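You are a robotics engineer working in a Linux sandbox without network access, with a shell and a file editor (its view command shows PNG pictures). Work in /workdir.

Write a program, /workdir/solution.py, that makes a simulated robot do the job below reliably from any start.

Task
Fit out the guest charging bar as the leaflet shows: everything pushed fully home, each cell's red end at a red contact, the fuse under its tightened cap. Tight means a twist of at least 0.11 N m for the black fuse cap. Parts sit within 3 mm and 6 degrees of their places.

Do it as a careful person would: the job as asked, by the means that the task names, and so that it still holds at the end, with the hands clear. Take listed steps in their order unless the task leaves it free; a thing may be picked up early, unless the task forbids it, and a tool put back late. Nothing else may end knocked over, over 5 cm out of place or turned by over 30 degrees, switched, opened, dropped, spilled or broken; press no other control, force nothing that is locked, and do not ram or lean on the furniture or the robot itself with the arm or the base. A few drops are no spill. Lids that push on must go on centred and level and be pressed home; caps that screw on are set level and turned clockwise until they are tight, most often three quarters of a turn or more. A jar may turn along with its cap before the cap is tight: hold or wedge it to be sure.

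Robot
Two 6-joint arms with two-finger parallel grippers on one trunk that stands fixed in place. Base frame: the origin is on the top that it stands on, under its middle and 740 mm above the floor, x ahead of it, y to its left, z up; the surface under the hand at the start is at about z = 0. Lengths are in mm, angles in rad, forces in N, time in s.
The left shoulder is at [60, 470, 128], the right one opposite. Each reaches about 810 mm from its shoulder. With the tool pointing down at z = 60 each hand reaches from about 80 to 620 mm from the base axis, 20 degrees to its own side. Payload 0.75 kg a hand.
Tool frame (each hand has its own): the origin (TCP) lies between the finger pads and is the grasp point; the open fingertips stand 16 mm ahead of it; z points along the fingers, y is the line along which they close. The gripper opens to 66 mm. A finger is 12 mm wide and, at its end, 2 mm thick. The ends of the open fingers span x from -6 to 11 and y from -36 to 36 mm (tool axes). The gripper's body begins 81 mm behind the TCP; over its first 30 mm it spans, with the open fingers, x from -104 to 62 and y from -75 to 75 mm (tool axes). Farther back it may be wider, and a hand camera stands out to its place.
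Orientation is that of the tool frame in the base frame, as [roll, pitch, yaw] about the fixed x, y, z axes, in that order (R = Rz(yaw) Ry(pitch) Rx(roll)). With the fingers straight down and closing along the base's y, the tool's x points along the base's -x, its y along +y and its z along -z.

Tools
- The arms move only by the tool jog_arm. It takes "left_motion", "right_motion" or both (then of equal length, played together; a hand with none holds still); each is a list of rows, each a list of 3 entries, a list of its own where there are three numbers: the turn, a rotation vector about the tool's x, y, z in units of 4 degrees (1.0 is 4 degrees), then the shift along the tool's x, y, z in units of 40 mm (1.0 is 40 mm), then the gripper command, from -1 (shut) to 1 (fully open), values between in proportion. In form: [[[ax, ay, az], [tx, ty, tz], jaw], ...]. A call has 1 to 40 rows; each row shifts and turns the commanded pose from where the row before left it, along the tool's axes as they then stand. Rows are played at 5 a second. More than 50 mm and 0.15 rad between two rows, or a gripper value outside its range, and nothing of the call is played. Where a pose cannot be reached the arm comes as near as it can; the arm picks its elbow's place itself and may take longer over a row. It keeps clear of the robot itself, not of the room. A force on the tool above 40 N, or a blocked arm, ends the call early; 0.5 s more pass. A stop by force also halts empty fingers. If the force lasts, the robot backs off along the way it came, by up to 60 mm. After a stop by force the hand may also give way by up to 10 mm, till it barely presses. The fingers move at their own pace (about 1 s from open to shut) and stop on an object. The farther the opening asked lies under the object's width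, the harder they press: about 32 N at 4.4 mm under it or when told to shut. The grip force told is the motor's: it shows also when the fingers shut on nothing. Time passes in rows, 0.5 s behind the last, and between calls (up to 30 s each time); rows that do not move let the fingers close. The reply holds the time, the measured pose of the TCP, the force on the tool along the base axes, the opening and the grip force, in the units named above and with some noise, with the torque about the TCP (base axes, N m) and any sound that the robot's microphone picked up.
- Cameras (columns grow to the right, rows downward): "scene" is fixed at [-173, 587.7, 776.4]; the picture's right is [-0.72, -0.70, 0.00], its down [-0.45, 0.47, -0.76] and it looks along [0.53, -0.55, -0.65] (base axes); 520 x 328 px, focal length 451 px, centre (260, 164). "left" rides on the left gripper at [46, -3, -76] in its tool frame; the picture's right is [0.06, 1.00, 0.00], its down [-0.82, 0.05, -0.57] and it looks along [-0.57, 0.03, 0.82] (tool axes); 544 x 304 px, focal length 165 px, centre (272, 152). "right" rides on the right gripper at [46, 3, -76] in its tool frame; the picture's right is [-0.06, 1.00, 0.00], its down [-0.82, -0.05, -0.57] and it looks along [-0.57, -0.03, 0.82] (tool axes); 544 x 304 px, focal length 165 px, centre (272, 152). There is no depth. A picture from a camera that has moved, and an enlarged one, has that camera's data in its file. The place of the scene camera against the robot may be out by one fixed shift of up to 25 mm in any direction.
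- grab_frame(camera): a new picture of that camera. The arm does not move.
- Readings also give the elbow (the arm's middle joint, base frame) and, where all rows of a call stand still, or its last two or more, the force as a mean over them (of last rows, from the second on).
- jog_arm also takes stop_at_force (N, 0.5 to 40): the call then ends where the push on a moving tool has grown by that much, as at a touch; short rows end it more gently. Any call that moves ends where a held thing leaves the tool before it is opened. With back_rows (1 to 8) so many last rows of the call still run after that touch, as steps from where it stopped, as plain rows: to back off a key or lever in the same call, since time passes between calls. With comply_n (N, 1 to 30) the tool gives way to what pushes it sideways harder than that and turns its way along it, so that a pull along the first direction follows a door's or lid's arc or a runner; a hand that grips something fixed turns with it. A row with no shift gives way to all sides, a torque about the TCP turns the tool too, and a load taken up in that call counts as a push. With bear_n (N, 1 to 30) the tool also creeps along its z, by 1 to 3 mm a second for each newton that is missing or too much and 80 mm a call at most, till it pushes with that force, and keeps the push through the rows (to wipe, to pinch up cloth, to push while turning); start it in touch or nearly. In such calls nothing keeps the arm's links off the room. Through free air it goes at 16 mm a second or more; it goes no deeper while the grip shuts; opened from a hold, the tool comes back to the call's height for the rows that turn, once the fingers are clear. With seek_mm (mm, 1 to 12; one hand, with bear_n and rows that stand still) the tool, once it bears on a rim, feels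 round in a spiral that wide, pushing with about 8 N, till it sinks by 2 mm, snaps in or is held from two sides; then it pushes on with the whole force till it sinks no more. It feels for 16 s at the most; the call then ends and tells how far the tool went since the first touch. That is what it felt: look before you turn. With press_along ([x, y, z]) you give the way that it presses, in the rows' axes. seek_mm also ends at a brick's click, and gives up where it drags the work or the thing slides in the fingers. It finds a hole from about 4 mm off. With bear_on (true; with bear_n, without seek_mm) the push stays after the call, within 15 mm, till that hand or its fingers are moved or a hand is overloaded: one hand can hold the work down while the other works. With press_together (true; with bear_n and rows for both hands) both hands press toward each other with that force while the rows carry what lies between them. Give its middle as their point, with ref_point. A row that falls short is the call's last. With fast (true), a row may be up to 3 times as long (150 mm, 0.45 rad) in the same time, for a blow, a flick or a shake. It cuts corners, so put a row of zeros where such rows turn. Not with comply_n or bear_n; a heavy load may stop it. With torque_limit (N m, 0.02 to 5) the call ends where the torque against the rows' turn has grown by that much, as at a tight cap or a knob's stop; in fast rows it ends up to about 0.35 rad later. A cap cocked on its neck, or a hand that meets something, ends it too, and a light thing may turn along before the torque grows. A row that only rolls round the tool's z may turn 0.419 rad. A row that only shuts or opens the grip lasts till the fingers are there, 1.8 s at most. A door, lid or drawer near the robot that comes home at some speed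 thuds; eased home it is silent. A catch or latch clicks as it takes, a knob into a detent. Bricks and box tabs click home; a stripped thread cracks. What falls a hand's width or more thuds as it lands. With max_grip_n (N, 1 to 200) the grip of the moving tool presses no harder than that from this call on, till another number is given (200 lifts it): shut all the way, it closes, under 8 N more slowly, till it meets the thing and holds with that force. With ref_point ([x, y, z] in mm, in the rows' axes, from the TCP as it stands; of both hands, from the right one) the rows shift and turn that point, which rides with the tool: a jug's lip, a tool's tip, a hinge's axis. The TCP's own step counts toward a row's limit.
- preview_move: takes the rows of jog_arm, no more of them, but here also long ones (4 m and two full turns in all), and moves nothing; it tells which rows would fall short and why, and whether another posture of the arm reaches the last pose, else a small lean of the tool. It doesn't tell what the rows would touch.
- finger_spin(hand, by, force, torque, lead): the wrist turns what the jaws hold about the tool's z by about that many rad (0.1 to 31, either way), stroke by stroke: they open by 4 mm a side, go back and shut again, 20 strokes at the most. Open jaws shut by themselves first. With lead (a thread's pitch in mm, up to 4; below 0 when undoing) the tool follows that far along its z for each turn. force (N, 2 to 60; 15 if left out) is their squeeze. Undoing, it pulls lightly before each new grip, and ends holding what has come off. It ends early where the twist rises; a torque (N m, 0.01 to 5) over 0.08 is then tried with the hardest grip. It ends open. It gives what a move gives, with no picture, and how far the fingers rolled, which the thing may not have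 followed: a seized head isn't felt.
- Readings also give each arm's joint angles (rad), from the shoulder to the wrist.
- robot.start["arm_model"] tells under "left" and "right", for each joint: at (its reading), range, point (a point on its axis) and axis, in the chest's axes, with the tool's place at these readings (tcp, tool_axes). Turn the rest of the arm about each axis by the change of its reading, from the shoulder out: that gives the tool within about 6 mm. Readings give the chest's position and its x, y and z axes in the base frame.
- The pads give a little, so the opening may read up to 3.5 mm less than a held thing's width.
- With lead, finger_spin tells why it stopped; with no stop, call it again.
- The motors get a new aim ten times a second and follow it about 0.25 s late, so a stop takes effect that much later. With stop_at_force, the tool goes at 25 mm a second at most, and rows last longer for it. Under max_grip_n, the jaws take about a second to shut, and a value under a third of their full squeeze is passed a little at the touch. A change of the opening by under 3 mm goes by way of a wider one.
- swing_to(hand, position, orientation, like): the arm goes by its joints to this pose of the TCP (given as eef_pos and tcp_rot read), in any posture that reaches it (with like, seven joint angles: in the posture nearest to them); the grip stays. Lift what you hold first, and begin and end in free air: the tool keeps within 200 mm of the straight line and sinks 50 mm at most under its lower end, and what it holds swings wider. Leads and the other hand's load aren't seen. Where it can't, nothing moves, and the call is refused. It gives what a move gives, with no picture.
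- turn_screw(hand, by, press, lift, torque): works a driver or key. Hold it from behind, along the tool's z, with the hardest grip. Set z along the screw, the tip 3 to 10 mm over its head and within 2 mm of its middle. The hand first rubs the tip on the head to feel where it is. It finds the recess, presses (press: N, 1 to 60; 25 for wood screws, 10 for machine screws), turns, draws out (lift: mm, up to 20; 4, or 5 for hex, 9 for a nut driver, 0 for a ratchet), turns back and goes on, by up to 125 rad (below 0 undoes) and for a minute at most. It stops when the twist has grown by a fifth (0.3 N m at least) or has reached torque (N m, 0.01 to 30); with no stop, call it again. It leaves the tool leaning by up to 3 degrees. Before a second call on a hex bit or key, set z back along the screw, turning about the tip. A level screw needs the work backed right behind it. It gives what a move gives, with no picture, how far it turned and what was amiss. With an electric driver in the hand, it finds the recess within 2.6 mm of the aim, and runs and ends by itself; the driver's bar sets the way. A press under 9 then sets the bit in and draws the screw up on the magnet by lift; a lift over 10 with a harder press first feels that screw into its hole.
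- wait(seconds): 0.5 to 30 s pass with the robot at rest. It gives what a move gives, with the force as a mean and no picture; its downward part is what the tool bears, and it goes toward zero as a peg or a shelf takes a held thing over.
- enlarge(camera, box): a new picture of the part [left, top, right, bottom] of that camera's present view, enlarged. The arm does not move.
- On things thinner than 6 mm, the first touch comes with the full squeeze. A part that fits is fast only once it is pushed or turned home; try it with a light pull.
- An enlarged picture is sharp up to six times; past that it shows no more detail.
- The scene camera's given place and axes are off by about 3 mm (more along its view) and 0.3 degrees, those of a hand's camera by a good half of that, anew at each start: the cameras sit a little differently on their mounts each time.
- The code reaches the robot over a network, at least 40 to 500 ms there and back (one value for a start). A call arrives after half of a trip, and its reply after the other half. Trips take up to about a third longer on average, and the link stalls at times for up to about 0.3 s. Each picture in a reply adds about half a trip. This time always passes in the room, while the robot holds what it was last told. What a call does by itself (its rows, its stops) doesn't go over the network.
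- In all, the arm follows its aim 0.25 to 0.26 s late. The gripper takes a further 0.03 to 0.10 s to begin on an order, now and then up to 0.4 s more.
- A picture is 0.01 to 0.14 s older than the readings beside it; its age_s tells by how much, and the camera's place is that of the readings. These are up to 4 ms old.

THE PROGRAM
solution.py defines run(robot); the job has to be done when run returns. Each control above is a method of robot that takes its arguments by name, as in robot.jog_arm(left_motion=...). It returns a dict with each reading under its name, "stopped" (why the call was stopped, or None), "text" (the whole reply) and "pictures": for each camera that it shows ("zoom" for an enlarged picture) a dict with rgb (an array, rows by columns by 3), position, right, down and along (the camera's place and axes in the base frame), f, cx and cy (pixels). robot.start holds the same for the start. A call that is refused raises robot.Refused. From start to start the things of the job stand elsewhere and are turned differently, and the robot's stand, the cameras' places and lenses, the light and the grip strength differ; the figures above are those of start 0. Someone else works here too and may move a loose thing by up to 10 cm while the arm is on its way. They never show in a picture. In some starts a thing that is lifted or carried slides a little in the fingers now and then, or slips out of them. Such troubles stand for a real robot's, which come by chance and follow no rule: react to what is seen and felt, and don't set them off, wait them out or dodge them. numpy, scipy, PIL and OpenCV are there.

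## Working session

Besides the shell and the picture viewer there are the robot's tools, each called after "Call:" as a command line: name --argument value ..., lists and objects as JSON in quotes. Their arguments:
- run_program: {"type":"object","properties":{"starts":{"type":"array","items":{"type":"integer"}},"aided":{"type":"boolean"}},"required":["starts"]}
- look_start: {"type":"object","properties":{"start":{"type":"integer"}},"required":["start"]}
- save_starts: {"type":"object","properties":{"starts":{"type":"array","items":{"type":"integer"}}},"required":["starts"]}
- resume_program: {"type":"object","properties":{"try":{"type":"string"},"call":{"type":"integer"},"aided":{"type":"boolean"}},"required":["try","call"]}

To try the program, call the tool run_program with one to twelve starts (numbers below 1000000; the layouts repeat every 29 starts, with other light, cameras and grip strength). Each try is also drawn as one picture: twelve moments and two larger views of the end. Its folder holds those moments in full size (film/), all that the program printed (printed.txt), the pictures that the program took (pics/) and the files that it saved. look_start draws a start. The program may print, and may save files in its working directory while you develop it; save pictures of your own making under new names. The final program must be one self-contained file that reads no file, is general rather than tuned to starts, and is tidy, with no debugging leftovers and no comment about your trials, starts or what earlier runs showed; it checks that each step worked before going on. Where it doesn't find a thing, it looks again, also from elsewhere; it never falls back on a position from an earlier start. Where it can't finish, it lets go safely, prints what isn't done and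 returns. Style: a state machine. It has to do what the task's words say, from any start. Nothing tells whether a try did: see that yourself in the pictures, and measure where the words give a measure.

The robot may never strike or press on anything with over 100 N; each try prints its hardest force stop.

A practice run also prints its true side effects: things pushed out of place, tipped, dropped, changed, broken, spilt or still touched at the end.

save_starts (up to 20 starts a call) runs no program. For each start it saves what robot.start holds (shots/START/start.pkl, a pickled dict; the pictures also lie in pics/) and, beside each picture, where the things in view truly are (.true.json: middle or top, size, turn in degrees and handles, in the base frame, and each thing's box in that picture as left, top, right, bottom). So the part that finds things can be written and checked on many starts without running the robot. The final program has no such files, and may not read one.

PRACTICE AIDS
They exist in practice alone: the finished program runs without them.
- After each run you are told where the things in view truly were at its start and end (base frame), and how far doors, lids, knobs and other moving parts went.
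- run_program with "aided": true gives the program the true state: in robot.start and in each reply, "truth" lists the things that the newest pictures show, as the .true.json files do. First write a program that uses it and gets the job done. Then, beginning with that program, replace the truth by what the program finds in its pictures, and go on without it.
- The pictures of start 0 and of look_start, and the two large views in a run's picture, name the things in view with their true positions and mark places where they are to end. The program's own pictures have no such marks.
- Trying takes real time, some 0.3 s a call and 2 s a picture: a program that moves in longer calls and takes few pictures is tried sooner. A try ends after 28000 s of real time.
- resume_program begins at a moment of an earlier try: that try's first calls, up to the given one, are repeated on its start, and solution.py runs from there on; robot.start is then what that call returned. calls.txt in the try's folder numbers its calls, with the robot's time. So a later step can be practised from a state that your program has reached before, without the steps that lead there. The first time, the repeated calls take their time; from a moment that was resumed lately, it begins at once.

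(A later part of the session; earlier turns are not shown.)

```bash
sed -n 1,520p /workdir/solution.py
```

```text
"""Fits out the guest charging bar as its leaflet shows.

Things are located by fitting their shapes to the edges in the hand cameras' pictures.
The fixed bar is the landmark on which the arms' readings are calibrated. A state machine
then finds, picks, inserts, presses and checks each part in the leaflet's order.
Lengths are in mm, angles in rad, and poses are 4 x 4 matrices.
"""
import enum
import functools
import heapq
import itertools
from dataclasses import dataclass, field

import cv2
import numpy as np
from scipy.spatial import ConvexHull
from scipy.spatial.transform import Rotation

cv2.setNumThreads(1)

DEG = np.pi / 180
EX, EY, EZ = np.eye(3)


# ---------------------------------------------------------------- geometry

def norm(v):
    return np.linalg.norm(v, axis=-1)


def unit(v):
    v = np.asarray(v, float)
    return v / np.maximum(norm(v), 1e-9)[..., None]


def turn(rotvec):
    return cv2.Rodrigues(np.array(rotvec, float))[0]


def turn_between(start, end):
    normal = np.cross(start, end)
    return turn(unit(normal) * np.arctan2(norm(normal), start @ end))


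def rotvec_of(matrix):
    return Rotation.from_matrix(matrix[:3, :3]).as_rotvec()


def pose(place=(0, 0, 0), axes=None):
    result = np.eye(4)
    result[:3, 3] = place
    if axes is not None:
        result[:3, :3] = axes
    return result


def spin(angle):
    return pose(axes=turn(EZ * angle))


def inv(frame):
    return pose(-frame[:3, :3].T @ frame[:3, 3], frame[:3, :3].T)


def apply(frame, points):
    return np.asarray(points, float) @ frame[:3, :3].T + frame[:3, 3]


def shifted(frame, by):
    return pose(frame[:3, 3] + by, frame[:3, :3])


def nudged(frame, step):
    """The frame moved by [shift, turn], both along the outer axes and about its own origin."""
    return pose(frame[:3, 3] + step[:3], turn(step[3:6]) @ frame[:3, :3])


def gap(frame, base):
    """The step for which nudged(base, step) is frame."""
    return np.r_[frame[:3, 3] - base[:3, 3], rotvec_of(frame[:3, :3] @ base[:3, :3].T)]


def axes_from(z, y):
    z = unit(z)
    x = unit(np.cross(y, z))
    return np.column_stack([x, np.cross(z, x), z])


def angle_between(frames, other):
    return np.arccos(np.clip(((frames[..., :3, :3] * other[:3, :3]).sum((-1, -2)) - 1) / 2, -1, 1))


def lean_of(frame):
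    return float(np.arccos(np.clip(frame[2, 2], -1, 1)))


def ramp(value, zero, one):
    return np.clip((value - zero) / (one - zero), 0, 1)


def sphere_points(count):
    k = np.arange(count) + 0.5
    z, around = 1 - 2 * k / count, k * np.pi * (3 - 5 ** 0.5)
    return np.column_stack([np.sqrt(1 - z * z) * np.cos(around), np.sqrt(1 - z * z) * np.sin(around), z])


# ---------------------------------------------------------------- shapes

STEP, DARK_INSIDE, LIGHT_INSIDE, DARK_LINE, LIGHT_LINE = range(5)
COLOURS = ("any", "white", "grey", "black", "red", "green", "yellow", "teal", "blue", "purple", "wood")
BOUNDING_WAYS = unit([w for w in itertools.product((-2.4, -1, 0, 1, 2.4), repeat=3)
                      if max(np.abs(w)) > 1 and (0 in w or min(np.abs(w)) > 1)])


@dataclass
class Solid:
    """A convex piece of a thing."""
    points: np.ndarray
    colour: str = "any"
    weight: float = 1.0
    kind: int = STEP

    def planes(self):
        if len(self.points) <= 20:
            return np.unique(ConvexHull(self.points).equations.round(6), axis=0)
        return np.column_stack([BOUNDING_WAYS, -(self.points @ BOUNDING_WAYS.T).max(0)])


@dataclass
class Mark:
    """A closed line on a thing, anticlockwise from outside, seen where all its faces are."""
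    points: np.ndarray
    faces: tuple
    kind: int = STEP
    weight: float = 1.0


@dataclass
class Outline:
    """Samples of the edges that a camera sees of a shape."""
    points: np.ndarray
    tangents: np.ndarray
    owners: np.ndarray

    def only(self, keep):
        return Outline(self.points[keep], self.tangents[keep], self.owners[keep])


class Shape:
    def __init__(self, solids, marks=()):
        self.solids, self.marks = list(solids), list(marks)
        pieces = self.solids + self.marks
        self.kinds = np.array([piece.kind for piece in pieces])
        self.weights = np.array([piece.weight for piece in pieces])
        self.colours = np.array([COLOURS.index(s.colour) for s in self.solids] + [0] * len(self.marks))
        self.points = np.vstack([solid.points for solid in self.solids])
        self.low, self.high = self.points.min(0), self.points.max(0)
        self.centre = (self.low + self.high) / 2
        self.radius = norm(self.points - self.centre).max()
        planes = [solid.planes() for solid in self.solids]
        self.firsts = np.cumsum([0] + [len(p) for p in planes[:-1]])
        self.planes = np.vstack(planes).astype(np.float32)

    def hull(self):
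        """A few points that span the shape."""
        return np.unique(np.vstack([solid.points[(solid.points @ sphere_points(20).T).argmax(0)] for solid in self.solids]), axis=0)

    def distance(self, points):
        """About how far each point lies outside the shape; negative inside."""
        sides = np.asarray(points, np.float32) @ self.planes[:, :3].T + self.planes[:, 3]
        return np.maximum.reduceat(sides, self.firsts, axis=1).min(1)

    def hides(self, eye, points, owners=None, swell=-0.15):
        """Which points the shape hides from the eye; a point's own solid does not count."""
        if not len(points):
            return np.zeros(0, bool)
        start = (self.planes[:, :3] @ eye + self.planes[:, 3] - swell).astype(np.float32)
        slope = (points - eye).astype(np.float32) @ self.planes[:, :3].T
        slope[slope == 0] = 1e-9
        cut = -start / slope
        enter = np.maximum.reduceat(np.where(slope < 0, cut, np.float32(0)), self.firsts, axis=1)
        leave = np.minimum.reduceat(np.where(slope > 0, cut, np.float32(1)), self.firsts, axis=1)
        through = np.maximum(enter, 0) < np.minimum(leave, 1)
        if owners is not None:
            own = np.flatnonzero(owners < len(self.solids))
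            through[own, owners[own]] = False
        return through.any(1)

    def segments(self, eye):
        """The silhouettes of the solids and the marks that face the eye, as (from, to, owner)."""
        for k, solid in enumerate(self.solids):
            if solid.weight > 0:
                rays = solid.points - eye
                ahead = unit(rays.mean(0))
                seen = rays @ axes_from(ahead, EX if abs(ahead[0]) < 0.8 else EY)
                flat = (seen[:, :2] / np.maximum(seen[:, 2:], 1)).astype(np.float32)
                ring = solid.points[cv2.convexHull(flat, clockwise=True, returnPoints=False)[:, 0]]
                yield ring, np.roll(ring, -1, 0), np.full(len(ring), k)
        for k, mark in enumerate(self.marks, len(self.solids)):
            rays = unit(eye - mark.points)
            seen = np.all([(rays * face).sum(1) > 0.2 for face in mark.faces], axis=0)
            yield mark.points[seen], np.roll(mark.points, -1, 0)[seen], np.full(seen.sum(), k)

    def outline(self, eye, spacing):
        starts, ends, owners = (np.concatenate(column) for column in zip(*self.segments(eye)))
        spans = ends - starts
        lengths = norm(np.cross(spans, unit(starts - eye))) + 1e-9
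        total = np.cumsum(lengths)
        along = np.arange(spacing / 2, lengths.sum() - 1e-6, spacing)
        k = np.searchsorted(total, along)
        points = ends[k] - spans[k] * ((total[k] - along) / lengths[k])[:, None]
        return Outline(points, unit(spans[k]), owners[k]).only(~self.hides(eye, points, owners[k]))


def box(xs, ys, zs, rounding=0.0):
    """Corner points of a box; a number in place of a range is a size about zero."""
    ranges = np.array([(-r / 2, r / 2) if np.isscalar(r) else sorted(r) for r in (xs, ys, zs)], float)
    signs = np.array(list(itertools.product((-1, 1), repeat=3)))
    corners = ranges.mean(1) + signs * ((ranges[:, 1] - ranges[:, 0]) / 2 - rounding)
    if not rounding:
        return corners
    octant = unit([w for w in itertools.product(range(5), repeat=3) if sum(w) == 4])
    return (corners[:, None] + rounding * signs[:, None] * octant).reshape(-1, 3)


def circle(radius, z, x=0.0, y=0.0, count=40):
    around = np.arange(count) * 2 * np.pi / count
    return np.column_stack([x + radius * np.cos(around), y + radius * np.sin(around), np.full(count, z)])


def lathe(profile, x=0.0, y=0.0, count=40):
    return np.vstack([circle(radius, z, x, y, count) for radius, z in profile])


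def rectangle(length, width, z, x=0.0, y=0.0):
    return np.array([[x + a * length / 2, y + b * width / 2, z] for a, b in ((-1, -1), (1, -1), (1, 1), (-1, 1))])


def rim(radius, z, up=1, weight=1.0, axes=np.eye(3)):
    """The near half of a cylinder's edge."""
    return Mark(circle(radius, z) @ axes.T, (axes @ EZ * up, circle(1, 0) @ axes.T), STEP, weight)


# ---------------------------------------------------------------- the things
# A part's frame has its origin where it is seated, z up and x along the line of its pins.

PLATE_TOP, PITCH, HOLDER_Y, HOLDER_TOP = 40.0, 88.0, -240.0, 47.2
BLOCK_TOP = 24.0
ALONG_X, ALONG_Y = turn(EY * 90 * DEG), turn(EX * 90 * DEG)

FINGER = Shape([
    Solid(np.vstack([rectangle(11.5, 2, 16, 2.75, 1), [[20, 4.5, -38], [20, 19, -38]], rectangle(45, 16.5, -55, -2.5, 14.75)])),
    Solid(np.array([[x, y, z] for y in (4.5, 23)
                    for x, z in ((19, -39), (27, -44), (31, -53), (24, -62), (24, -81), (-25, -81), (-25, -55))]))])
FINGER_MIRRORED = Shape([Solid(solid.points * (1, -1, 1)) for solid in FINGER.solids])


def fingers(tool, opening):
    """The two fingers as (shape, pose)."""
    return [(FINGER, tool @ pose(EY * opening / 2)), (FINGER_MIRRORED, tool @ pose(-EY * opening / 2))]


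def bar_shape():
    """The bar, from the table under its middle socket, with y away from the fuse holder."""
    sockets = PITCH * np.arange(-2, 3)
    solids = [Solid(box(83.6, (y - 41.65, y + 41.65), (PLATE_TOP - 3.6, PLATE_TOP), 1.8), "white", 1.0, LIGHT_INSIDE)
              for y in sockets]
    solids += [Solid(box(90, (-277, 222), (0, PLATE_TOP - 4)), weight=0),
               Solid(lathe([(7.3, PLATE_TOP - 4), (7.3, HOLDER_TOP - 0.1)], y=HOLDER_Y), weight=0),
               Solid(box(24, (-299, 244), (0, 7)), weight=0), Solid(box((45, 75), (-266, -246), (0, 22)), weight=0)]
    marks = [Mark(circle(24.66, PLATE_TOP, y=y, count=72), (EZ,), DARK_LINE, 1.5) for y in sockets]
    marks += [Mark(circle(2.65, PLATE_TOP, y=y + pin), (EZ,), DARK_INSIDE, 2.0) for y in sockets for pin in (-9.5, 9.5)]
    return Shape(solids, marks + [Mark(circle(7.55, HOLDER_TOP, y=HOLDER_Y), (EZ,), LIGHT_INSIDE, 2.0)])


def round_pins():
    return [Solid(lathe([(2, 0), (2, -17), (1.4, -18.5), (0.3, -19)], x=x, count=12), weight=0.5) for x in (-9.5, 9.5)]


def usb_plug():
    return [Solid(box(12, 4.5, (-9, 0)))]


def usb_charger_shape(colour):
    port = Mark(rectangle(14.1, 6.4, 40), (EZ,), LIGHT_LINE, 2.0) if colour == "black" \
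        else Mark(rectangle(13.3, 5.7, 40), (EZ,), DARK_INSIDE, 2.0)
    return Shape([Solid(box(38, 26, (0, 40), 4), colour)] + round_pins(), [port])


def adaptor_shape():
    slots = [Mark(rectangle(3.4, 8.5, 28, x=x), (EZ,), LIGHT_LINE, 1.5) for x in (-6.35, 6.35)]
    return Shape([Solid(box(38, 36, (0, 28), 4), "red")] + round_pins(), slots)


def flat_pin_shape():
    pins = [Solid(box((x - 0.75, x + 0.75), 6.3, (-16, 0)), weight=0.5) for x in (-6.35, 6.35)]
    return Shape([Solid(box(28, 28, (0, 30), 4), "blue")] + pins, [Mark(rectangle(12.2, 5, 30), (EZ,), DARK_INSIDE, 2.0)])


def blank_shape():
    return Shape([Solid(lathe([(18, 0), (18, 2.5)]), "green"), Solid(box(26, 5, (0.5, 19), 2), "green")] + round_pins(),
                 [rim(18, 2.5, weight=0.4)])


def cell_charger_shape():
    solids = [Solid(box(62, 50, (0, 24), 3.2), "grey")] + round_pins()
    for y in (-12.5, 12.5):
        solids += [Solid(box((26.3, 29.1), (y - 6, y + 6), (24, 37.6)), "red", 1.5),
                   Solid(box((-29.1, -26.3), (y - 6, y + 6), (24, 37.6)), weight=0.5)]
        for xs in ((14.3, 20.2), (-20.2, -14.3)):
            solids += [Solid(box(xs, (y + near, y + far), (24, top)), "black", 0.7, DARK_INSIDE)
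                       for near, far, top in ((7.65, 10.1, 33), (-10.1, -7.65, 33), (-10.1, 10.1, 26))]
    return Shape(solids)


def night_light_shape():
    bulb = lathe([(7, 20), (12.6, 27.6), (14, 36), (9.8, 45.7), (3.9, 49.6), (0.2, 50)])
    return Shape([Solid(bulb, "yellow"), Solid(box(20, 12, (0, 20), 2), "white")] + usb_plug())


def fan_shape():
    marks = [rim(21, 6 * side, side, 0.5, ALONG_Y) for side in (-1, 1)]
    marks += [Mark(circle(18.8, 6 * side) @ ALONG_Y.T, (ALONG_Y @ EZ * side,), STEP, 0.4) for side in (-1, 1)]
    for mark in marks:
        mark.points = mark.points + 49.2 * EZ
    head = lathe([(21, -6), (21, 6)]) @ ALONG_Y.T + 49.2 * EZ
    return Shape([Solid(head, "teal"), Solid(box(20, 12, (0, 29.7), 2), "teal")] + usb_plug(), marks)


def cell_shape():
    """A cell from its middle, with z toward the red end."""
    return Shape([Solid(lathe([(7, -24.9), (7.18, -24.7), (7.18, 14.2)]), "purple"),
                  Solid(lathe([(7.18, 14.2), (7.18, 23.85), (7, 24.05)]), "red"), Solid(lathe([(3.1, 24), (3.1, 25.25)]), weight=0)],
                 [Mark(circle(5.75, -25.25), (-EZ,), STEP, 1.5), Mark(circle(3.1, 25.25), (EZ,))])


def cap_shape():
    return Shape([Solid(lathe([(11.85, 0), (11.85, 22)]), "black"), Solid(lathe([(11.5, 22), (11, 26)]), "black")],
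                 [rim(11, 26, weight=0.3), Mark(circle(8, 0), (-EZ,), DARK_INSIDE)])


def fuse_shape():
    bands = [Mark(circle(3.15, z), (circle(1, 0),)) for z in (6.3, 25.7)]
    return Shape([Solid(lathe([(3.1, 0), (3.1, 32)]))], [rim(3.1, 32, weight=0.5), rim(3.1, 0, -1, 0.5)] + bands)


def leaflet_shape():
    face = np.array([(-97, 210, 1), (-97, -210, 1), (53, -210, 265), (53, 210, 265)], float)
    outward = unit(np.cross(face[1] - face[0], face[2] - face[1]))
    return Shape([Solid(np.vstack([face - 0.3 * outward, [(97, 210, 0), (97, -210, 0)]]), weight=0)],
                 [Mark(face, (outward,), LIGHT_INSIDE)])


def block_shape():
    """The block in which parts are kept, with the cradles for the cells."""
    cradles = [Solid(box((x + 7.65 * side, x + 10.4 * side), (y - 3, y + 3), (BLOCK_TOP, 35)), weight=0)
               for x, y, side in itertools.product((12, 50), (-162.3, -127.7), (-1, 1))]
    return Shape([Solid(box(136, 450, (3, BLOCK_TOP)), "wood"), Solid(box(136, 450, (0, 3)), weight=0)] + cradles)


BAR, BLOCK, LEAFLET = bar_shape(), block_shape(), leaflet_shape()
TRUNK = Shape([Solid(lathe([(radius, 0), (radius, top)], count=8)) for radius, top in ((56, 45), (45, 95), (28, 600))])


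# ---------------------------------------------------------------- seeing

# For each colour its hue, how far that may be off, and its least saturation.
HUES = {"red": (358, 12, 0.3), "green": (128, 24, 0.15), "yellow": (47, 9, 0.3), "teal": (180, 16, 0.2),
        "blue": (218, 17, 0.25), "purple": (262, 22, 0.2), "wood": (25, 12, 0.22)}


def likeness(colour, rgb):
    """How well white-balanced pixels, 1 being a socket's white, go with a named colour: 0 to 1."""
    if colour == "any":
        return np.ones(rgb.shape[:-1], np.float32)
    hue, saturation, value = np.moveaxis(cv2.cvtColor(np.maximum(rgb, 1e-3), cv2.COLOR_RGB2HSV), -1, 0)
    saturation = saturation * value / (value + 0.03)
    if colour in HUES:
        middle, width, least = HUES[colour]
        off = np.abs((hue - middle + 180) % 360 - 180)
        return ramp(off, width * 1.4, width * 0.8) * ramp(saturation, least, least + 0.15)
    if colour == "black":
        return ramp(value, 0.48, 0.32) * ramp(saturation, 0.5, 0.35)
    return ramp(value, 0.13, 0.25) * ramp(saturation, 0.38, 0.25)


def in_sight(eye, points, things):
    """Which points no thing hides from the eye."""
    seen, rays = np.ones(len(points), bool), unit(points - eye)
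    for shape, frame in things:
        near = seen & (norm(np.cross(apply(frame, shape.centre) - eye, rays)) < shape.radius + 2)
        if near.any():
            back = inv(frame)
            seen[near] = ~shape.hides(apply(back, eye), apply(back, points[near] - 3 * rays[near]), swell=0.7)
    return seen


class View:
    """A picture with the pose of its camera, whose x, y, z are right, down and along."""

    def __init__(self, picture, camera, white, covers=()):
        self.picture, self.rgb, self.f = picture, picture["rgb"], float(picture["f"])
        self.centre = np.array([picture["cx"], picture["cy"]], float) - 0.5
        self.size = np.array(self.rgb.shape[1::-1])
        self.camera, self.white, self.covers = camera, np.float32(white), list(covers)
        self.blurred = {}

    def image(self, level=0):
        if level not in self.blurred:
            self.blurred[level] = cv2.GaussianBlur(self.rgb / self.white, (0, 0), 0.6 * 2 ** level)
        return self.blurred[level]

    def project(self, points):
        local = apply(inv(self.camera), points)
        depth = np.maximum(local[..., 2], 1.0)
        return self.f * local[..., :2] / depth[..., None] + self.centre, depth

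    def rays(self, pixels):
        flat = (np.asarray(pixels, float) - self.centre) / self.f
        return flat @ self.camera[:3, :2].T + self.camera[:3, 2]

    def on_level(self, pixels, z):
        rays = self.rays(pixels)
        return self.camera[:3, 3] + rays * ((z - self.camera[2, 3]) / np.minimum(rays[..., 2:], -1e-3))

    def shows(self, points, others=(), border=3):
        """Which points are in the picture, hidden neither by the fingers nor by the other things."""
        pixels, depth = self.project(points)
        seen = np.all((pixels > border) & (pixels < self.size - 1 - border), axis=1) & (depth > 20)
        things = [(shape, self.camera @ frame) for shape, frame in self.covers] + list(others)
        seen[seen] = in_sight(self.camera[:3, 3], points[seen], things)
        return seen

    def mask(self, things):
        """The pixels that these things cover."""
        covered = np.zeros(self.size[::-1], np.uint8)
        for shape, frame in things:
            for solid in shape.solids:
                pixels, depth = self.project(apply(frame, solid.points))
                if depth.min() > 1:
                    cv2.fillConvexPoly(covered, cv2.convexHull(np.rint(pixels).astype(np.int32)), 1)
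        return covered

    def sample(self, pixels, level=0):
        pixels = pixels.astype(np.float32)
        return cv2.remap(self.image(level), pixels[..., 0], pixels[..., 1], cv2.INTER_LINEAR,
                         borderMode=cv2.BORDER_REPLICATE)


def contrast(change, level):
    """The size of a colour change against the local brightness; hue counts more than shade."""
    shade = change.mean(-1)
    return np.sqrt(shade ** 2 + 1.5 * ((change - shade[..., None]) ** 2).sum(-1)) / (level + 0.12)


class Scan:
    """How much each place across a shape's expected edges looks like such an edge in one view."""
    HALF = 12

    def __init__(self, view, shape, frame, reach, others=()):
        eye = apply(inv(frame), view.camera[:3, 3])
        pixel = norm(np.clip(eye, shape.low, shape.high) - eye) / view.f
        self.spacing = max(3.5 * pixel, 0.35 * reach, min(shape.radius / 45, 1.6))
        line = shape.outline(eye, self.spacing)
        line = line.only(view.shows(apply(frame, line.points), others))
        self.line, self.count = line, len(line.points)
        if not self.count:
            return
        points = apply(frame, line.points)
        self.pixels, depth = view.project(points)
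        along = unit(view.project(points + 0.1 * line.tangents @ frame[:3, :3].T)[0] - self.pixels)
        self.normals = np.column_stack([-along[:, 1], along[:, 0]])
        self.pixel = float(np.median(depth)) / view.f
        level = int(np.clip(np.ceil(np.log2(reach / self.pixel / (self.HALF - 2))), 0, 3))
        self.step = 2 ** level
        self.reach = max(reach / self.pixel, 2.0)
        slant = (self.normals * (self.pixels - view.centre)).sum(1) / view.f
        pull = np.column_stack([self.normals, -slant]) @ view.camera[:3, :3].T * (view.f / depth)[:, None]
        self.jacobian = np.hstack([pull, np.cross(points - frame[:3, 3], pull)])
        self.weights = shape.weights[line.owners]
        self.find_peaks(view, level, along, shape.kinds[line.owners], shape.colours[line.owners])

    def find_peaks(self, view, level, along, kinds, colours):
        offsets = np.arange(-self.HALF - 3, self.HALF + 4) * self.step
        across = self.pixels[:, None] + offsets[:, None] * self.normals[:, None]
        before, middle, after = (view.sample(across + k * 1.3 * self.step * along[:, None], level) for k in (-1, 0, 1))
        profile = (before + middle + after) / 3
        shade = profile.mean(-1)
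        light = shade[:, self.HALF - 2:self.HALF + 9].mean(1, keepdims=True)
        change = profile[:, 3:-1] - profile[:, 1:-3]
        strength = contrast(change, light)
        strength[kinds == DARK_INSIDE] *= change[kinds == DARK_INSIDE].mean(-1) > 0
        strength[kinds == LIGHT_INSIDE] *= change[kinds == LIGHT_INSIDE].mean(-1) < 0
        pale = profile[..., 1:].mean(-1)
        ridge = (pale[:, 2:-2] - (pale[:, :-4] + pale[:, 4:]) / 2) / (light + 0.12)
        strength[kinds == DARK_LINE] = 2 * np.maximum(-ridge[kinds == DARK_LINE], 0)
        strength[kinds == LIGHT_LINE] = np.maximum(ridge[kinds == LIGHT_LINE], 0)
        left, here, right = strength[:, :-2], strength[:, 1:-1], strength[:, 2:]
        askew = contrast((after - before)[:, 3:-3], light) / 1.3
        self.merit = here ** 2 / (here ** 2 + 0.06 ** 2 + 4 * askew ** 2) * ((here >= left) & (here > right))
        self.merit *= 0.6 + 0.4 * here / (cv2.dilate(here, np.ones((1, 9), np.uint8)) + 1e-6)
        for colour in np.unique(colours[colours > 0]):
            rows = colours == colour
            inside = likeness(COLOURS[colour], profile[rows])
            self.merit[rows] *= 0.15 + 0.85 * np.maximum(inside[:, :-6], inside[:, 1:-5])
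        bend = np.minimum(left - 2 * here + right, -1e-6)
        self.places = offsets[3:-3] + self.step * np.clip((left - right) / (2 * bend), -0.5, 0.5)

    def match(self, expected, spread):
        """For each sample the offset of the best edge near the expected one, and its merit."""
        merit = self.merit * np.exp(-0.5 * ((self.places - expected[:, None]) / spread) ** 2)
        best = merit.argmax(1)
        rows = np.arange(self.count)
        return self.places[rows, best], merit[rows, best]


@dataclass
class Fit:
    frame: np.ndarray
```

```bash
sed -n 520,1050p /workdir/solution.py
```

```text
    frame: np.ndarray
    support: float = 0.0
    length: float = 0.0
    information: np.ndarray = field(default_factory=lambda: np.zeros((6, 6)))
    lopsided: float = 0.0   # 1 if all the edges found are on one side of the outline
    belief: float = 1.0

    @property
    def sureness(self):
        return self.support * self.belief

    @property
    def evidence(self):
        return (self.sureness - 0.15) * self.length ** 0.5


def stiffness(shift, angle, axes=np.eye(3), lever=(0, 0, 0)):
    """The information of a pose known to these spreads along and about the given axes, at the end of a lever."""
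    spreads = np.r_[np.broadcast_to(shift, 3), np.broadcast_to(angle, 3)]
    both = np.kron(np.eye(2), axes)
    both[3:, :3] = np.cross(lever, axes.T).T
    return both @ np.diag(1 / spreads ** 2) @ both.T


def fit_shape(views, shape, frame, reaches, prior=None, others=(), slack=0.0):
    """Move a shape until its edges lie on the pictures' edges, searching as far as each reach in turn.

    The prior is (pose, information). All views but the last may be off by about the slack."""
    anchor, hold = prior if prior is not None else (frame, stiffness(100.0, 3.0))
    size = 6 + 3 * (len(views) - 1)
    result, slips, tether = Fit(frame), np.zeros((len(views), 3)), 1 / max(slack, 1e-3) ** 2
    for reach in reaches:
        scans = [(k, Scan(view, shape, shifted(frame, slips[k]), reach, others)) for k, view in enumerate(views)]
        scans = [(k, scan) for k, scan in scans if scan.count > 5]
        if not scans:
            return Fit(frame)
        step = np.zeros(size)
        for share in (0.6, 0.45, 0.3, 0.3):
            seen, pull = np.zeros((size, size)), np.zeros(size)
            found = length = aside = 0.0
            for k, scan in scans:
                rows = np.zeros((scan.count, size))
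                rows[:, :6] = scan.jacobian
                if k < len(views) - 1:
                    rows[:, 6 + 3 * k:9 + 3 * k] = scan.jacobian[:, :3]
                spread = max(scan.reach * share, 0.9)
                offset, merit = scan.match(rows @ step, spread)
                weights = merit * scan.weights / (1.5 * spread) ** 2
                seen += rows.T @ (rows * weights[:, None])
                pull += rows.T @ (offset * weights)
                found += (merit * scan.weights).sum() * scan.spacing
                length += scan.weights.sum() * scan.spacing
                aside += norm((merit - merit.mean()) * scan.weights @ scan.normals) * scan.spacing
            system = seen + np.diag(np.r_[np.zeros(6), np.full(size - 6, tether)])
            system[:6, :6] += hold + stiffness(3 * reach, 3 * reach / shape.radius)
            pull += np.r_[hold @ gap(anchor, frame), -tether * slips[:-1].ravel()]
            step = np.linalg.solve(system, pull)
        frame = nudged(frame, step)
        slips[:-1] += step[6:].reshape(-1, 3)
        result = Fit(frame, found / length, length, seen[:6, :6], aside / (found + 1e-6))
    return result


def narrowing(widest, views, frame):
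    """Reaches from the widest down to what the sharpest view resolves."""
    finest = max(1.7 * min(norm(frame[:3, 3] - view.camera[:3, 3]) / view.f for view in views), 0.3)
    return np.geomspace(max(widest, finest), finest, max(int(np.log(widest / finest) / 0.55), 0) + 2)


def best_fit(views, shape, guesses, spread, prior=None, others=(), slack=0.0, tries=6):
    """The best of several fits: from each guess, and from poses scattered about them and the best so far."""
    scatter = np.random.default_rng(0).normal(size=(tries, 6)) * spread * np.repeat([0.4, 0.4 / shape.radius], 3)
    wide, narrow = (narrowing(reach, views, guesses[0]) for reach in (spread, 0.4 * spread))

    def worth(fit):
        if prior is None:
            return fit.evidence
        off = gap(fit.frame, prior[0])
        return fit.evidence - 0.002 * fit.length ** 0.5 * (off @ prior[1] @ off)

    fits = [fit_shape(views, shape, guess, reaches, prior, others, slack) for guess in guesses for reaches in (wide, narrow)]
    for k, step in enumerate(scatter):
        start = guesses[0] if k % 3 == 2 else max(fits, key=worth).frame
        fits.append(fit_shape(views, shape, nudged(start, step), narrow, prior, others, slack))
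    return max(fits, key=worth)


class Templates:
    """A shape's outlines from all around, for finding it in any attitude."""
    SAMPLES, ROLLS, WAYS = 64, 30, 16

    def __init__(self, shape, folds):
        self.shape = shape
        if folds == 0:
            sides = np.array([[0, np.sin(a), np.cos(a)] for a in np.linspace(0.05, np.pi - 0.05, 17)])
        else:
            sides = sphere_points(220)
            sides = sides[sides[:, 1] >= 0] if folds == 2 else sides
        rolls = np.array([turn(EZ * 2 * np.pi * k / self.ROLLS) for k in range(self.ROLLS)])
        lines = [shape.outline(shape.centre + 220 * side, 0.5) for side in sides]
        self.lengths = np.array([shape.weights[line.owners].sum() / 2 for line in lines])
        lines = [line.only(np.linspace(0, len(line.points) - 1, self.SAMPLES).astype(int)) for line in lines]
        self.points = np.float32([line.points - shape.centre for line in lines])
        self.tangents = np.float32([line.tangents for line in lines])
        self.owners = np.array([line.owners for line in lines])
        facing = np.array([axes_from(-side, EX).T for side in sides])
        self.turns = np.float32(rolls[None] @ facing[:, None]).reshape(-1, 3, 3)
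        self.sides = np.repeat(np.arange(len(sides)), self.ROLLS)

    def responses(self, view, places, scale):
        """For each colour of the shape and each way that an edge may face, a map of how it fits."""
        level = int(np.clip(round(np.log2(scale * view.f / norm(places[0, 0] - view.camera[:3, 3]))), 0, 3))
        patch = view.sample(view.project(places)[0], level)
        coarse = places[1::3, 1::3]
        seen = view.shows(coarse.reshape(-1, 3)).reshape(coarse.shape[:2]).astype(np.uint8)
        seen = cv2.erode(cv2.resize(seen, patch.shape[:2], interpolation=cv2.INTER_NEAREST), np.ones((5, 5))) > 0
        light = cv2.blur(patch.mean(-1), (5, 5))
        dx, dy = (cv2.Sobel(patch, -1, a, 1 - a) / 4 for a in (1, 0))
        colours = np.unique(self.shape.colours)
        likes = [cv2.blur(likeness(COLOURS[c], patch), (3, 3)) for c in colours]
        maps = np.zeros((len(colours), self.WAYS) + seen.shape, np.uint8)
        for way in range(self.WAYS):
            c, s = np.float32([np.cos(2 * np.pi * way / self.WAYS), np.sin(2 * np.pi * way / self.WAYS)])
            across, along = contrast(c * dx + s * dy, light) ** 2, contrast(c * dy - s * dx, light) ** 2
            edge = across / (across + 0.09 ** 2 + 4 * along)
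            for k, like in enumerate(likes):
                out = (round(2 * float(s)), round(2 * float(c)))
                value = edge * (0.15 + 0.85 * np.roll(like, out, (0, 1)))
                if COLOURS[colours[k]] in HUES:
                    value *= 1 - 0.5 * np.roll(like, (-out[0], -out[1]), (0, 1))
                value = cv2.dilate(np.where(seen, value, 0.25).astype(np.float32), np.ones((3, 3)))
                maps[k, way] = 127 * (cv2.blur(value, (3, 3)) + cv2.dilate(value, np.ones((3, 3))))
        return maps, np.searchsorted(colours, self.shape.colours)

    def search(self, view, middle, radius, count, allowed=None):
        """The poses, with their centre within about radius of middle, that match the view best."""
        shape, eye = self.shape, view.camera[:3, 3]
        distance, axes = norm(middle - eye), axes_from(middle - eye, view.camera[:3, 1])
        scale = shape.radius / 32
        steps = int(np.ceil(radius / scale / 2))
        half = 2 * steps + 42
        grid = np.arange(-half, half + 1) * scale
        maps, colour_of = self.responses(view, middle + grid[:, None] * axes[:, 0] + grid[:, None, None] * axes[:, 1], scale)
        windows = np.lib.stride_tricks.sliding_window_view(maps, (4 * steps + 1,) * 2, (2, 3))[..., ::2, ::2]
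        tried = np.arange(len(self.turns)) if allowed is None else np.flatnonzero(allowed(axes @ self.turns))
        scores, places = np.zeros(len(tried)), np.zeros(len(tried), int)
        batch = max(1, 60000 // (2 * steps + 1) ** 2)
        for first in range(0, len(tried), batch):
            some = slice(first, first + batch)
            turns, sides = self.turns[tried[some]].transpose(0, 2, 1), self.sides[tried[some]]
            points, tangents, owners = self.points[sides] @ turns, self.tangents[sides] @ turns, self.owners[sides]
            cells = np.clip(np.rint(points[..., :2] / (1 + points[..., 2:] / distance) / scale).astype(int) + 42, 0, 84)
            ways = np.rint(np.arctan2(tangents[..., 0], -tangents[..., 1]) * self.WAYS / (2 * np.pi)).astype(int)
            values = windows[colour_of[owners], ways % self.WAYS, cells[..., 1], cells[..., 0]]
            weights = np.float32(shape.weights[owners])[:, None]
            means = (weights @ values.reshape(len(sides), self.SAMPLES, -1).astype(np.float32))[:, 0] / weights.sum(2)
            scores[some], places[some] = (means.max(1) / 254 - 0.25) * self.lengths[sides] ** 0.5, means.argmax(1)
        found = []
        for k in np.argsort(-scores)[:12 * count]:
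            attitude = axes @ self.turns[tried[k]]
            if all(np.trace(attitude.T @ other[:3, :3]) < 1 + 2 * np.cos(22 * DEG) for other in found):
                row, column = np.array(divmod(places[k], 2 * steps + 1)) - steps
                centre = middle + 2 * scale * (column * axes[:, 0] + row * axes[:, 1])
                attitude = axes_from(attitude[:, 2], attitude[:, 1])
                found.append(pose(centre - attitude @ shape.centre, attitude))
        return found[:count]


# ---------------------------------------------------------------- the arms
# Joint angles are waist, shoulder, elbow, forearm roll, wrist and hand roll, signed alike on both sides.

UPPER_ARM, FOREARM, HAND = np.array([59.55, 0, 300.0]), 300.0, 199.65
JOINT_AXES = (EZ, EY, EY, EZ, EY, EZ)
LINKS = (0 * EZ, 0 * EZ, UPPER_ARM, FOREARM * EZ, 0 * EZ, 0 * EZ)
LOWEST = np.array([-2.9, -1.6, 0.4, -2.9, 0.3, -2.9])
HIGHEST = np.array([2.9, 1.17, 2.75, 2.9, 2.12, 2.9])
FRICTION = np.array([0.14, 0.45, 0.33, 0.14, 0.18, 0.14]) * DEG
FRICTION_BY_REACH = np.array([0, 0.0011, 0, 0, 0, 0]) * DEG
DROOP_BY_REACH = np.array([0, 0.0035, 0, 0, 0, 0]) * DEG
SPRINGS = np.array([43, 265, 227, 78, 37, 10.4]) * 1000
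MOST_FRICTION = 28.0    # N: what the force may read in free air
DOWN = np.diag([-1.0, 1.0, -1.0])
OPEN = 66.0


def joint_frames(shoulder, joints):
    frames = [pose(shoulder)]
    for angle, axis, link in zip(joints, JOINT_AXES, LINKS):
        frames.append(frames[-1] @ pose(link, turn(axis * angle)))
    return frames[1:]


def forward(shoulder, joints):
    return joint_frames(shoulder, joints)[-1] @ pose(HAND * EZ)


def jacobian(shoulder, joints):
    frames = joint_frames(shoulder, joints)
    axes = np.array([frame[:3, :3] @ axis for frame, axis in zip(frames, JOINT_AXES)])
    levers = apply(frames[-1], HAND * EZ) - np.array([frame[:3, 3] for frame in frames])
    return np.hstack([np.cross(axes, levers), axes]).T


def inverse(shoulder, tools):
    """The joint angles for one pose or many; out of reach the elbow is straight, which is past LOWEST."""
    wrist = tools[..., :3, 3] - HAND * tools[..., :3, 2] - shoulder
    upper, crank, span = norm(UPPER_ARM), np.arctan2(UPPER_ARM[0], UPPER_ARM[2]), norm(wrist)
    bend = np.arccos(np.clip((span ** 2 - upper ** 2 - FOREARM ** 2) / (2 * upper * FOREARM), -1, 1))
    waist = np.arctan2(wrist[..., 1], wrist[..., 0])
    lean = np.arctan2(norm(wrist[..., :2]), wrist[..., 2]) - np.arctan2(FOREARM * np.sin(bend), upper + FOREARM * np.cos(bend))
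    rest = Rotation.from_euler("ZY", np.stack([waist, lean + bend], -1)).inv().as_matrix() @ tools[..., :3, :3]
    return np.stack([waist, lean - crank, bend + crank, np.arctan2(rest[..., 1, 2], rest[..., 0, 2]),
                     np.arccos(np.clip(rest[..., 2, 2], -1, 1)), np.arctan2(rest[..., 2, 1], -rest[..., 2, 0])], -1)


def leeway(joints):
    """How far the joints stay from their limits; negative for a pose out of reach."""
    return np.minimum(joints - LOWEST, HIGHEST - joints).min(-1)


def camera_of(picture):
    return pose(picture["position"], axes_from(picture["along"], picture["down"]))


class Arm:
    """One arm. Poses are true poses of the tool, except those called read or commanded."""

    def __init__(self, robot, side):
        self.robot, self.side, self.sign = robot, side, 1 if side == "left" else -1
        start = self.reply = robot.start
        self.shoulder = np.add(start["chest position"], start["arm_model"][side]["point"][1])
        self.read = self.commanded = self.read_pose()
        self.lens = start["pictures"][side]
        self.mount = self.told_mount = inv(self.read) @ camera_of(self.lens)
        self.offsets, self.stand, self.sag = np.zeros(6), np.zeros(3), np.zeros(6)
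        self.white = np.array([215.0, 205.0, 180.0])
        self.jaw, self.heard = 1.0, ""

    def read_pose(self):
        turned = Rotation.from_euler("xyz", self.reply[self.side + "_tcp_rot"])
        return pose(self.reply[self.side + "_eef_pos"], turned.as_matrix())

    @property
    def joints(self):
        return inverse(self.shoulder, self.read)

    @property
    def tool(self):
        return self.tool_at(self.joints)

    @property
    def opening(self):
        return self.reply[self.side + "_gripper_width"]

    def tool_at(self, joints):
        return forward(self.shoulder + self.stand, joints + self.offsets)

    def joints_for(self, tools):
        return inverse(self.shoulder + self.stand, tools) - self.offsets

    def call(self, control, **arguments):
        self.reply = getattr(self.robot, control)(**arguments)
        self.read = self.read_pose()
        self.heard += str(self.reply.get("heard") or "")
        return self.reply

    def forget_command(self):
        self.commanded, self.sag = self.read, np.zeros(6)

    def play(self, commands, **options):
        """Command these poses in turn. Returns why the robot stopped early, if it did."""
        rows = []
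        for command in commands:
            start, whole = self.commanded, gap(command, self.commanded)
            count = int(max(norm(whole[:3]) / 48, norm(whole[3:]) / 0.145)) + 1
            for k in range(count):
                step = inv(self.commanded) @ nudged(start, whole * (k + 1) / count)
                rows.append([(rotvec_of(step) / (4 * DEG)).round(5).tolist(), (step[:3, 3] / 40).round(5).tolist(), self.jaw])
                self.commanded = self.commanded @ step
            self.commanded = command
        for first in range(0, len(rows), 40):
            stopped = self.call("jog_arm", **{self.side + "_motion": rows[first:first + 40]}, **options)["stopped"]
            if stopped:
                self.forget_command()
                return stopped
        return None

    def swing(self, route, pace=36.0):
        """Go through these joint angles in free air."""
        joints, commands = inverse(self.shoulder, self.commanded), []
        for goal in np.array(route) + self.sag:
            trial = [forward(self.shoulder, q) for q in np.linspace(joints, goal, 9)]
            steps = np.array([gap(b, a) for a, b in zip(trial, trial[1:])])
            count = int(8 * max(norm(steps[:, :3]).max() / pace, norm(steps[:, 3:]).max() / 0.135)) + 1
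            commands += [forward(self.shoulder, q) for q in np.linspace(joints, goal, count + 1)[1:]]
            joints = goal
        stopped = self.play(commands + commands[-1:])
        if np.abs(self.joints - joints).max() > 3.5 * DEG:
            self.forget_command()
        return stopped

    def glide(self, goal, pace=8.0, push=None, rest=1, **options):
        """Go straight to a pose, each joint's command leading by what its friction takes up.

        A push (force, point) is built up on the way by bending the joints' springs."""
        start, whole = self.tool, gap(goal, self.tool)
        count = int(max(norm(whole[:3]), 300 * norm(whole[3:])) / pace) + 2
        shares = np.sin(np.linspace(0, np.pi / 2, count + 1))
        path = self.joints_for(np.array([nudged(start, whole * share) for share in shares]))
        reach = norm(goal[:2, 3] - self.shoulder[:2])
        ways = np.clip(np.diff(path, axis=0) / np.diff(shares)[:, None] / (0.05 * DEG), -1, 1)
        commands = path[1:] + self.sag - DROOP_BY_REACH * (reach - 290) + ways * (FRICTION + FRICTION_BY_REACH * reach)
        if push is not None:
            force, point = push
            wrench = np.r_[force, np.cross(point - goal[:3, 3], force)]
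            commands += shares[1:, None] * (wrench @ jacobian(self.shoulder, path[-1] + self.offsets)) / SPRINGS
        commands = [forward(self.shoulder, joints) for joints in commands]
        stopped = self.play(commands + commands[-1:] * rest, **options)
        if push is None and not stopped:
            self.learn_sag(path[-1], np.where(np.abs(path[-1] - path[0]) > 0.6 * DEG, 0.8, 0.45))
        return stopped

    def learn_sag(self, wanted, gains):
        """Add to the commands what the joints fall short, as far as it shows at the tool."""
        effect = jacobian(self.shoulder, wanted) * np.repeat([1, 120], 3)[:, None]
        weight = effect.T @ effect
        short = np.linalg.solve(weight + 90 ** 2 * np.eye(6), weight @ (wanted - self.joints))
        self.sag += np.clip(gains * short, -DEG, DEG)

    def miss(self, goal, point):
        """By how much a point that rides with the tool, given where it is at the goal, falls short of that."""
        return point - apply(self.tool @ inv(goal), point)

    def settle(self, goal, point, tolerance):
        """Glide to a pose till a point that rides with the tool is there within the tolerance, or the hand is held up."""
        for _ in range(3):
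            held_up = self.glide(goal) or norm(self.force) > MOST_FRICTION
            if held_up or norm(self.miss(goal, point) * (1, 1, 0.4)) < tolerance:
                break

    def roll(self, angle, **options):
        """Turn the hand about its own axis."""
        count = int(abs(angle) / 0.14) + 1
        return self.play([self.commanded @ spin(angle * k / count) for k in [*range(1, count + 1), count]], **options)

    @property
    def force(self):
        return np.array(self.reply[self.side + "_force"])

    @property
    def bearing(self):
        """The force with which the tool is read to press down, in N."""
        return self.force[2]

    @property
    def twist(self):
        """The torque against the hand's clockwise roll, in N m."""
        return -float(self.read[:3, 2] @ self.reply[self.side + "_ft_torque"])

    def set_jaw(self, opening, **options):
        self.jaw = float(np.clip(2 * opening / OPEN - 1, -1, 1))
        return self.play([self.commanded] * 2, **options)

    def view_from(self, tool, opening=None, picture=None):
        covers = fingers(inv(self.mount), self.opening if opening is None else opening)
        return View(picture or self.lens, tool @ self.mount, self.white, covers)

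    def photograph(self, points):
        """An enlarged picture that takes in these points, as far as the camera sees them."""
        whole = self.view_from(self.tool)
        pixels = np.clip(whole.project(points)[0], 0, whole.size)
        half = whole.size / 2 * np.clip((np.ptp(pixels, axis=0) / whole.size).max(), 1 / 6, 1)
        middle = np.clip((pixels.min(0) + pixels.max(0)) / 2, half, whole.size - half)
        frame = np.rint(np.r_[middle - half, middle + half]).astype(int).tolist()
        reply = self.robot.enlarge(camera=self.side, box=frame)
        picture = reply["pictures"]["zoom"]
        self.read = camera_of(picture) @ inv(self.told_mount)
        self.heard += str(reply.get("heard") or "")
        return self.view_from(self.tool, picture=picture)


# ---------------------------------------------------------------- calibration on the bar

def fit_fingertips(arm, pictures):
    """Where the fingertips truly are in the told frame of the tool, from pictures of the empty hand."""
    tip = FINGER.solids[0].points + EY * arm.opening / 2
    tips = Shape([Solid(tip * (1, side, 1), kind=DARK_INSIDE) for side in (1, -1)])
    views = [View(picture, arm.told_mount, arm.white) for picture in pictures]
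    return fit_shape(views, tips, pose(), (5, 3, 2, 1.2, 0.7), (pose(), stiffness(3, 0.003)))


def find_bar(view):
    """The bar in a view whose camera may be off by some degrees, from its row of white squares."""
    shade = view.image().mean(-1)
    bright = shade > 0.62 * cv2.dilate(shade, np.ones((9, 9)))
    squares = []
    for contour in cv2.findContours(cv2.erode(bright.astype(np.uint8), np.ones((2, 2))), cv2.RETR_LIST,
                                    cv2.CHAIN_APPROX_SIMPLE)[0]:
        flat = view.on_level(contour[:, 0], PLATE_TOP)[:, :2].astype(np.float32)
        middle, sides, _ = cv2.minAreaRect(flat)
        if 60 < min(sides) and max(sides) < 115 and cv2.contourArea(flat) > 0.8 * sides[0] * sides[1]:
            squares.append(np.r_[middle, 0])
    fits = []
    pairs = [(a, b) for a, b in itertools.permutations(squares, 2) if 65 < norm(b - a) < 115]
    for a, b in sorted(pairs, key=lambda pair: norm((pair[0] + pair[1]) / 2 - view.camera[:3, 3]))[:2]:
        for index in (-1.5, -0.5, 0.5, 1.5):
            guess = pose((a + b) / 2 - index * PITCH * unit(b - a), axes_from(EZ, b - a))
            fits.append(fit_shape([view], BAR, guess, (16, 12, 9, 6, 4, 2.5, 1.5)))
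    fits = [fit for fit in fits if fit.support > 0.5 and fit.length > 900 and lean_of(fit.frame) < 20 * DEG]
    return max(fits, key=lambda fit: (fit.support - 0.5) * fit.length, default=None)


@dataclass
class Sighting:
    """The bar as a hand's camera saw it at some reading of the joints."""
    arm: Arm
    joints: np.ndarray
    camera: np.ndarray
    weight: np.ndarray

    @staticmethod
    def of(arm, view, fit):
        lever = np.eye(6)
        lever[:3, 3:] = np.cross(view.camera[:3, 3] - fit.frame[:3, 3], np.eye(3))
        doubt = 6 * lever @ np.linalg.inv(fit.information + stiffness(100.0, 1.0)) @ lever.T
        doubt += np.linalg.inv(stiffness(0.6, 0.2 * DEG))
        return Sighting(arm, arm.joints, inv(fit.frame) @ view.camera, np.linalg.cholesky(np.linalg.inv(doubt)).T)


def calibrate(arms, sightings, bar, bar_doubt):
    """Set each arm's joint offsets and stand so that all sightings agree. Returns the bar's pose."""
    spreads = np.r_[np.tile(np.r_[np.array([1, 1, 1, 4, 4, 4]) * DEG, 1.5, 1.5, 1.5], 2), bar_doubt, bar_doubt, bar_doubt / 300]
    state = np.r_[np.concatenate([np.r_[arm.offsets, arm.stand] for arm in arms]), 0, 0, 0]
    for count in range(6):
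        placed = nudged(bar, np.r_[state[18:20], 0, 0, 0, state[20]])
        system, pull = np.diag(1 / spreads ** 2), -state / spreads ** 2
        for sighting in sightings:
            arm = sighting.arm
            k = 9 * arms.index(arm)
            joints, shoulder = sighting.joints + state[k:k + 6], arm.shoulder + state[k + 6:k + 9]
            tool = forward(shoulder, joints)
            camera, seen = tool @ arm.mount, placed @ sighting.camera
            rows = np.zeros((6, 21))
            rows[:, k:k + 6] = jacobian(shoulder, joints)
            rows[:3, k:k + 6] += np.cross(rows[3:, k:k + 6].T, camera[:3, 3] - tool[:3, 3]).T
            rows[:3, k + 6:k + 9] = np.eye(3)
            rows[:2, 18:20] = -np.eye(2)
            rows[:, 20] = -np.r_[np.cross(EZ, seen[:3, 3] - placed[:3, 3]), EZ]
            rows, miss = sighting.weight @ rows, sighting.weight @ gap(seen, camera)
            trust = 1.0 if count < 2 else 1 / (1 + miss @ miss / 25)
            system += trust * rows.T @ rows
            pull += trust * rows.T @ miss
        state += np.linalg.solve(system, pull)
    for k, arm in enumerate(arms):
        arm.offsets, arm.stand = state[9 * k:9 * k + 6], state[9 * k + 6:9 * k + 9]
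    return nudged(bar, np.r_[state[18:20], 0, 0, 0, state[20]])


# ---------------------------------------------------------------- the parts and their grips

PAD_X = 2.75
AROUND = range(0, 180, 15)


@dataclass
class Grip:
    """A way to hold a part."""
    tool: np.ndarray        # the tool's pose in the part's frame
    width: float
    cost: float             # how little it is liked
    seats: bool = False     # whether it can seat the part
    rounded: bool = False   # whether the part can twist between the pads
    gentle: bool = False    # whether the full squeeze would shoot the part out

    def variants(self):
        """The grip itself, and shifted or turned so little that the pads still hold."""
        pads = pose((PAD_X, 0, 12))
        for roll, yaw, shift in itertools.product((0, 9, -9, 18, -18), (0, 10, -10), (0, 2.5, -2.5)):
            change = pose(shift * EX, turn(np.array([roll, 0, yaw]) * DEG))
            yield Grip(self.tool @ pads @ change @ inv(pads), self.width + (abs(roll) > 10),
                       self.cost + (roll / 10) ** 2 + (yaw / 10) ** 2 + abs(shift) / 4, gentle=self.gentle)

    @property
    def tilt(self):
        """The fingers' angle to the part's z; positive with the camera on the side of the pins."""
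        return np.arctan2(-self.tool[2, 0], -self.tool[2, 2])


def grips_across(bearings, width, height, beyond=6.0, cost=0.0, tilts=range(-130, 131, 10), pad=PAD_X, aside=(0, 0),
                 seats=True, rounded=False):
    """Grips that close square to the part's z on a point at that height, with the fingertips reaching somewhat beyond it."""
    grips = []
    for bearing, side, tilt in itertools.product(bearings, (1, -1), tilts):
        closing = turn(EZ * bearing * DEG) @ EX * side
        axes = axes_from(turn(-closing * tilt * DEG) @ -EZ, closing)
        grips.append(Grip(pose((*aside, height), axes) @ pose((-pad, 0, beyond - 16)), width, cost, seats, rounded))
    return grips


def grips_lengthwise(low, high, beyond, cost=2.0, bearings=range(0, 360, 15), aside=(0, 0), gentle=False):
    """Grips that close along the part's z, to get it out of a narrow place."""
    axes = [axes_from(turn(EZ * bearing * DEG) @ EX, side * EZ) for bearing in bearings for side in (1, -1)]
    return [Grip(pose((*aside, (low + high) / 2), each) @ pose((-PAD_X, 0, beyond - 16)), high - low, cost, gentle=gentle)
            for each in axes]


@dataclass(eq=False)
class Fitting:
    """How a part goes into its seat."""
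    depth: float        # how far past their first meeting it is surely in
    slant: float        # how far the hand may lean, in degrees
    forces: tuple       # the pushes that are tried, in N
    snaps: bool = True
    last: float = 18.0  # the hardest push after the snap


PLUG, USB, CLIP = Fitting(3.5, 81, (8, 16, 23, 29)), Fitting(2.2, 81, (8, 13, 18), last=14), Fitting(3.5, 31, (5, 10, 14))
DROP, SCREW = Fitting(3.5, 81, (4,), snaps=False), Fitting(2.0, 1, (4,), snaps=False)


@dataclass(eq=False)
class Part:
    """A part, its seat on its host or on the bar, and what is known of it so far."""
    name: str
    shape: Shape
    folds: int                  # how often it looks alike in a turn about its z; 0 is always
    patch: tuple                # the colour and size by which it is spotted
    grips: list
    rests: list                 # the ways up, in its own axes, in which it can be set on the table
    slot: np.ndarray            # its pose in the block when it is kept there
    seat: np.ndarray
```

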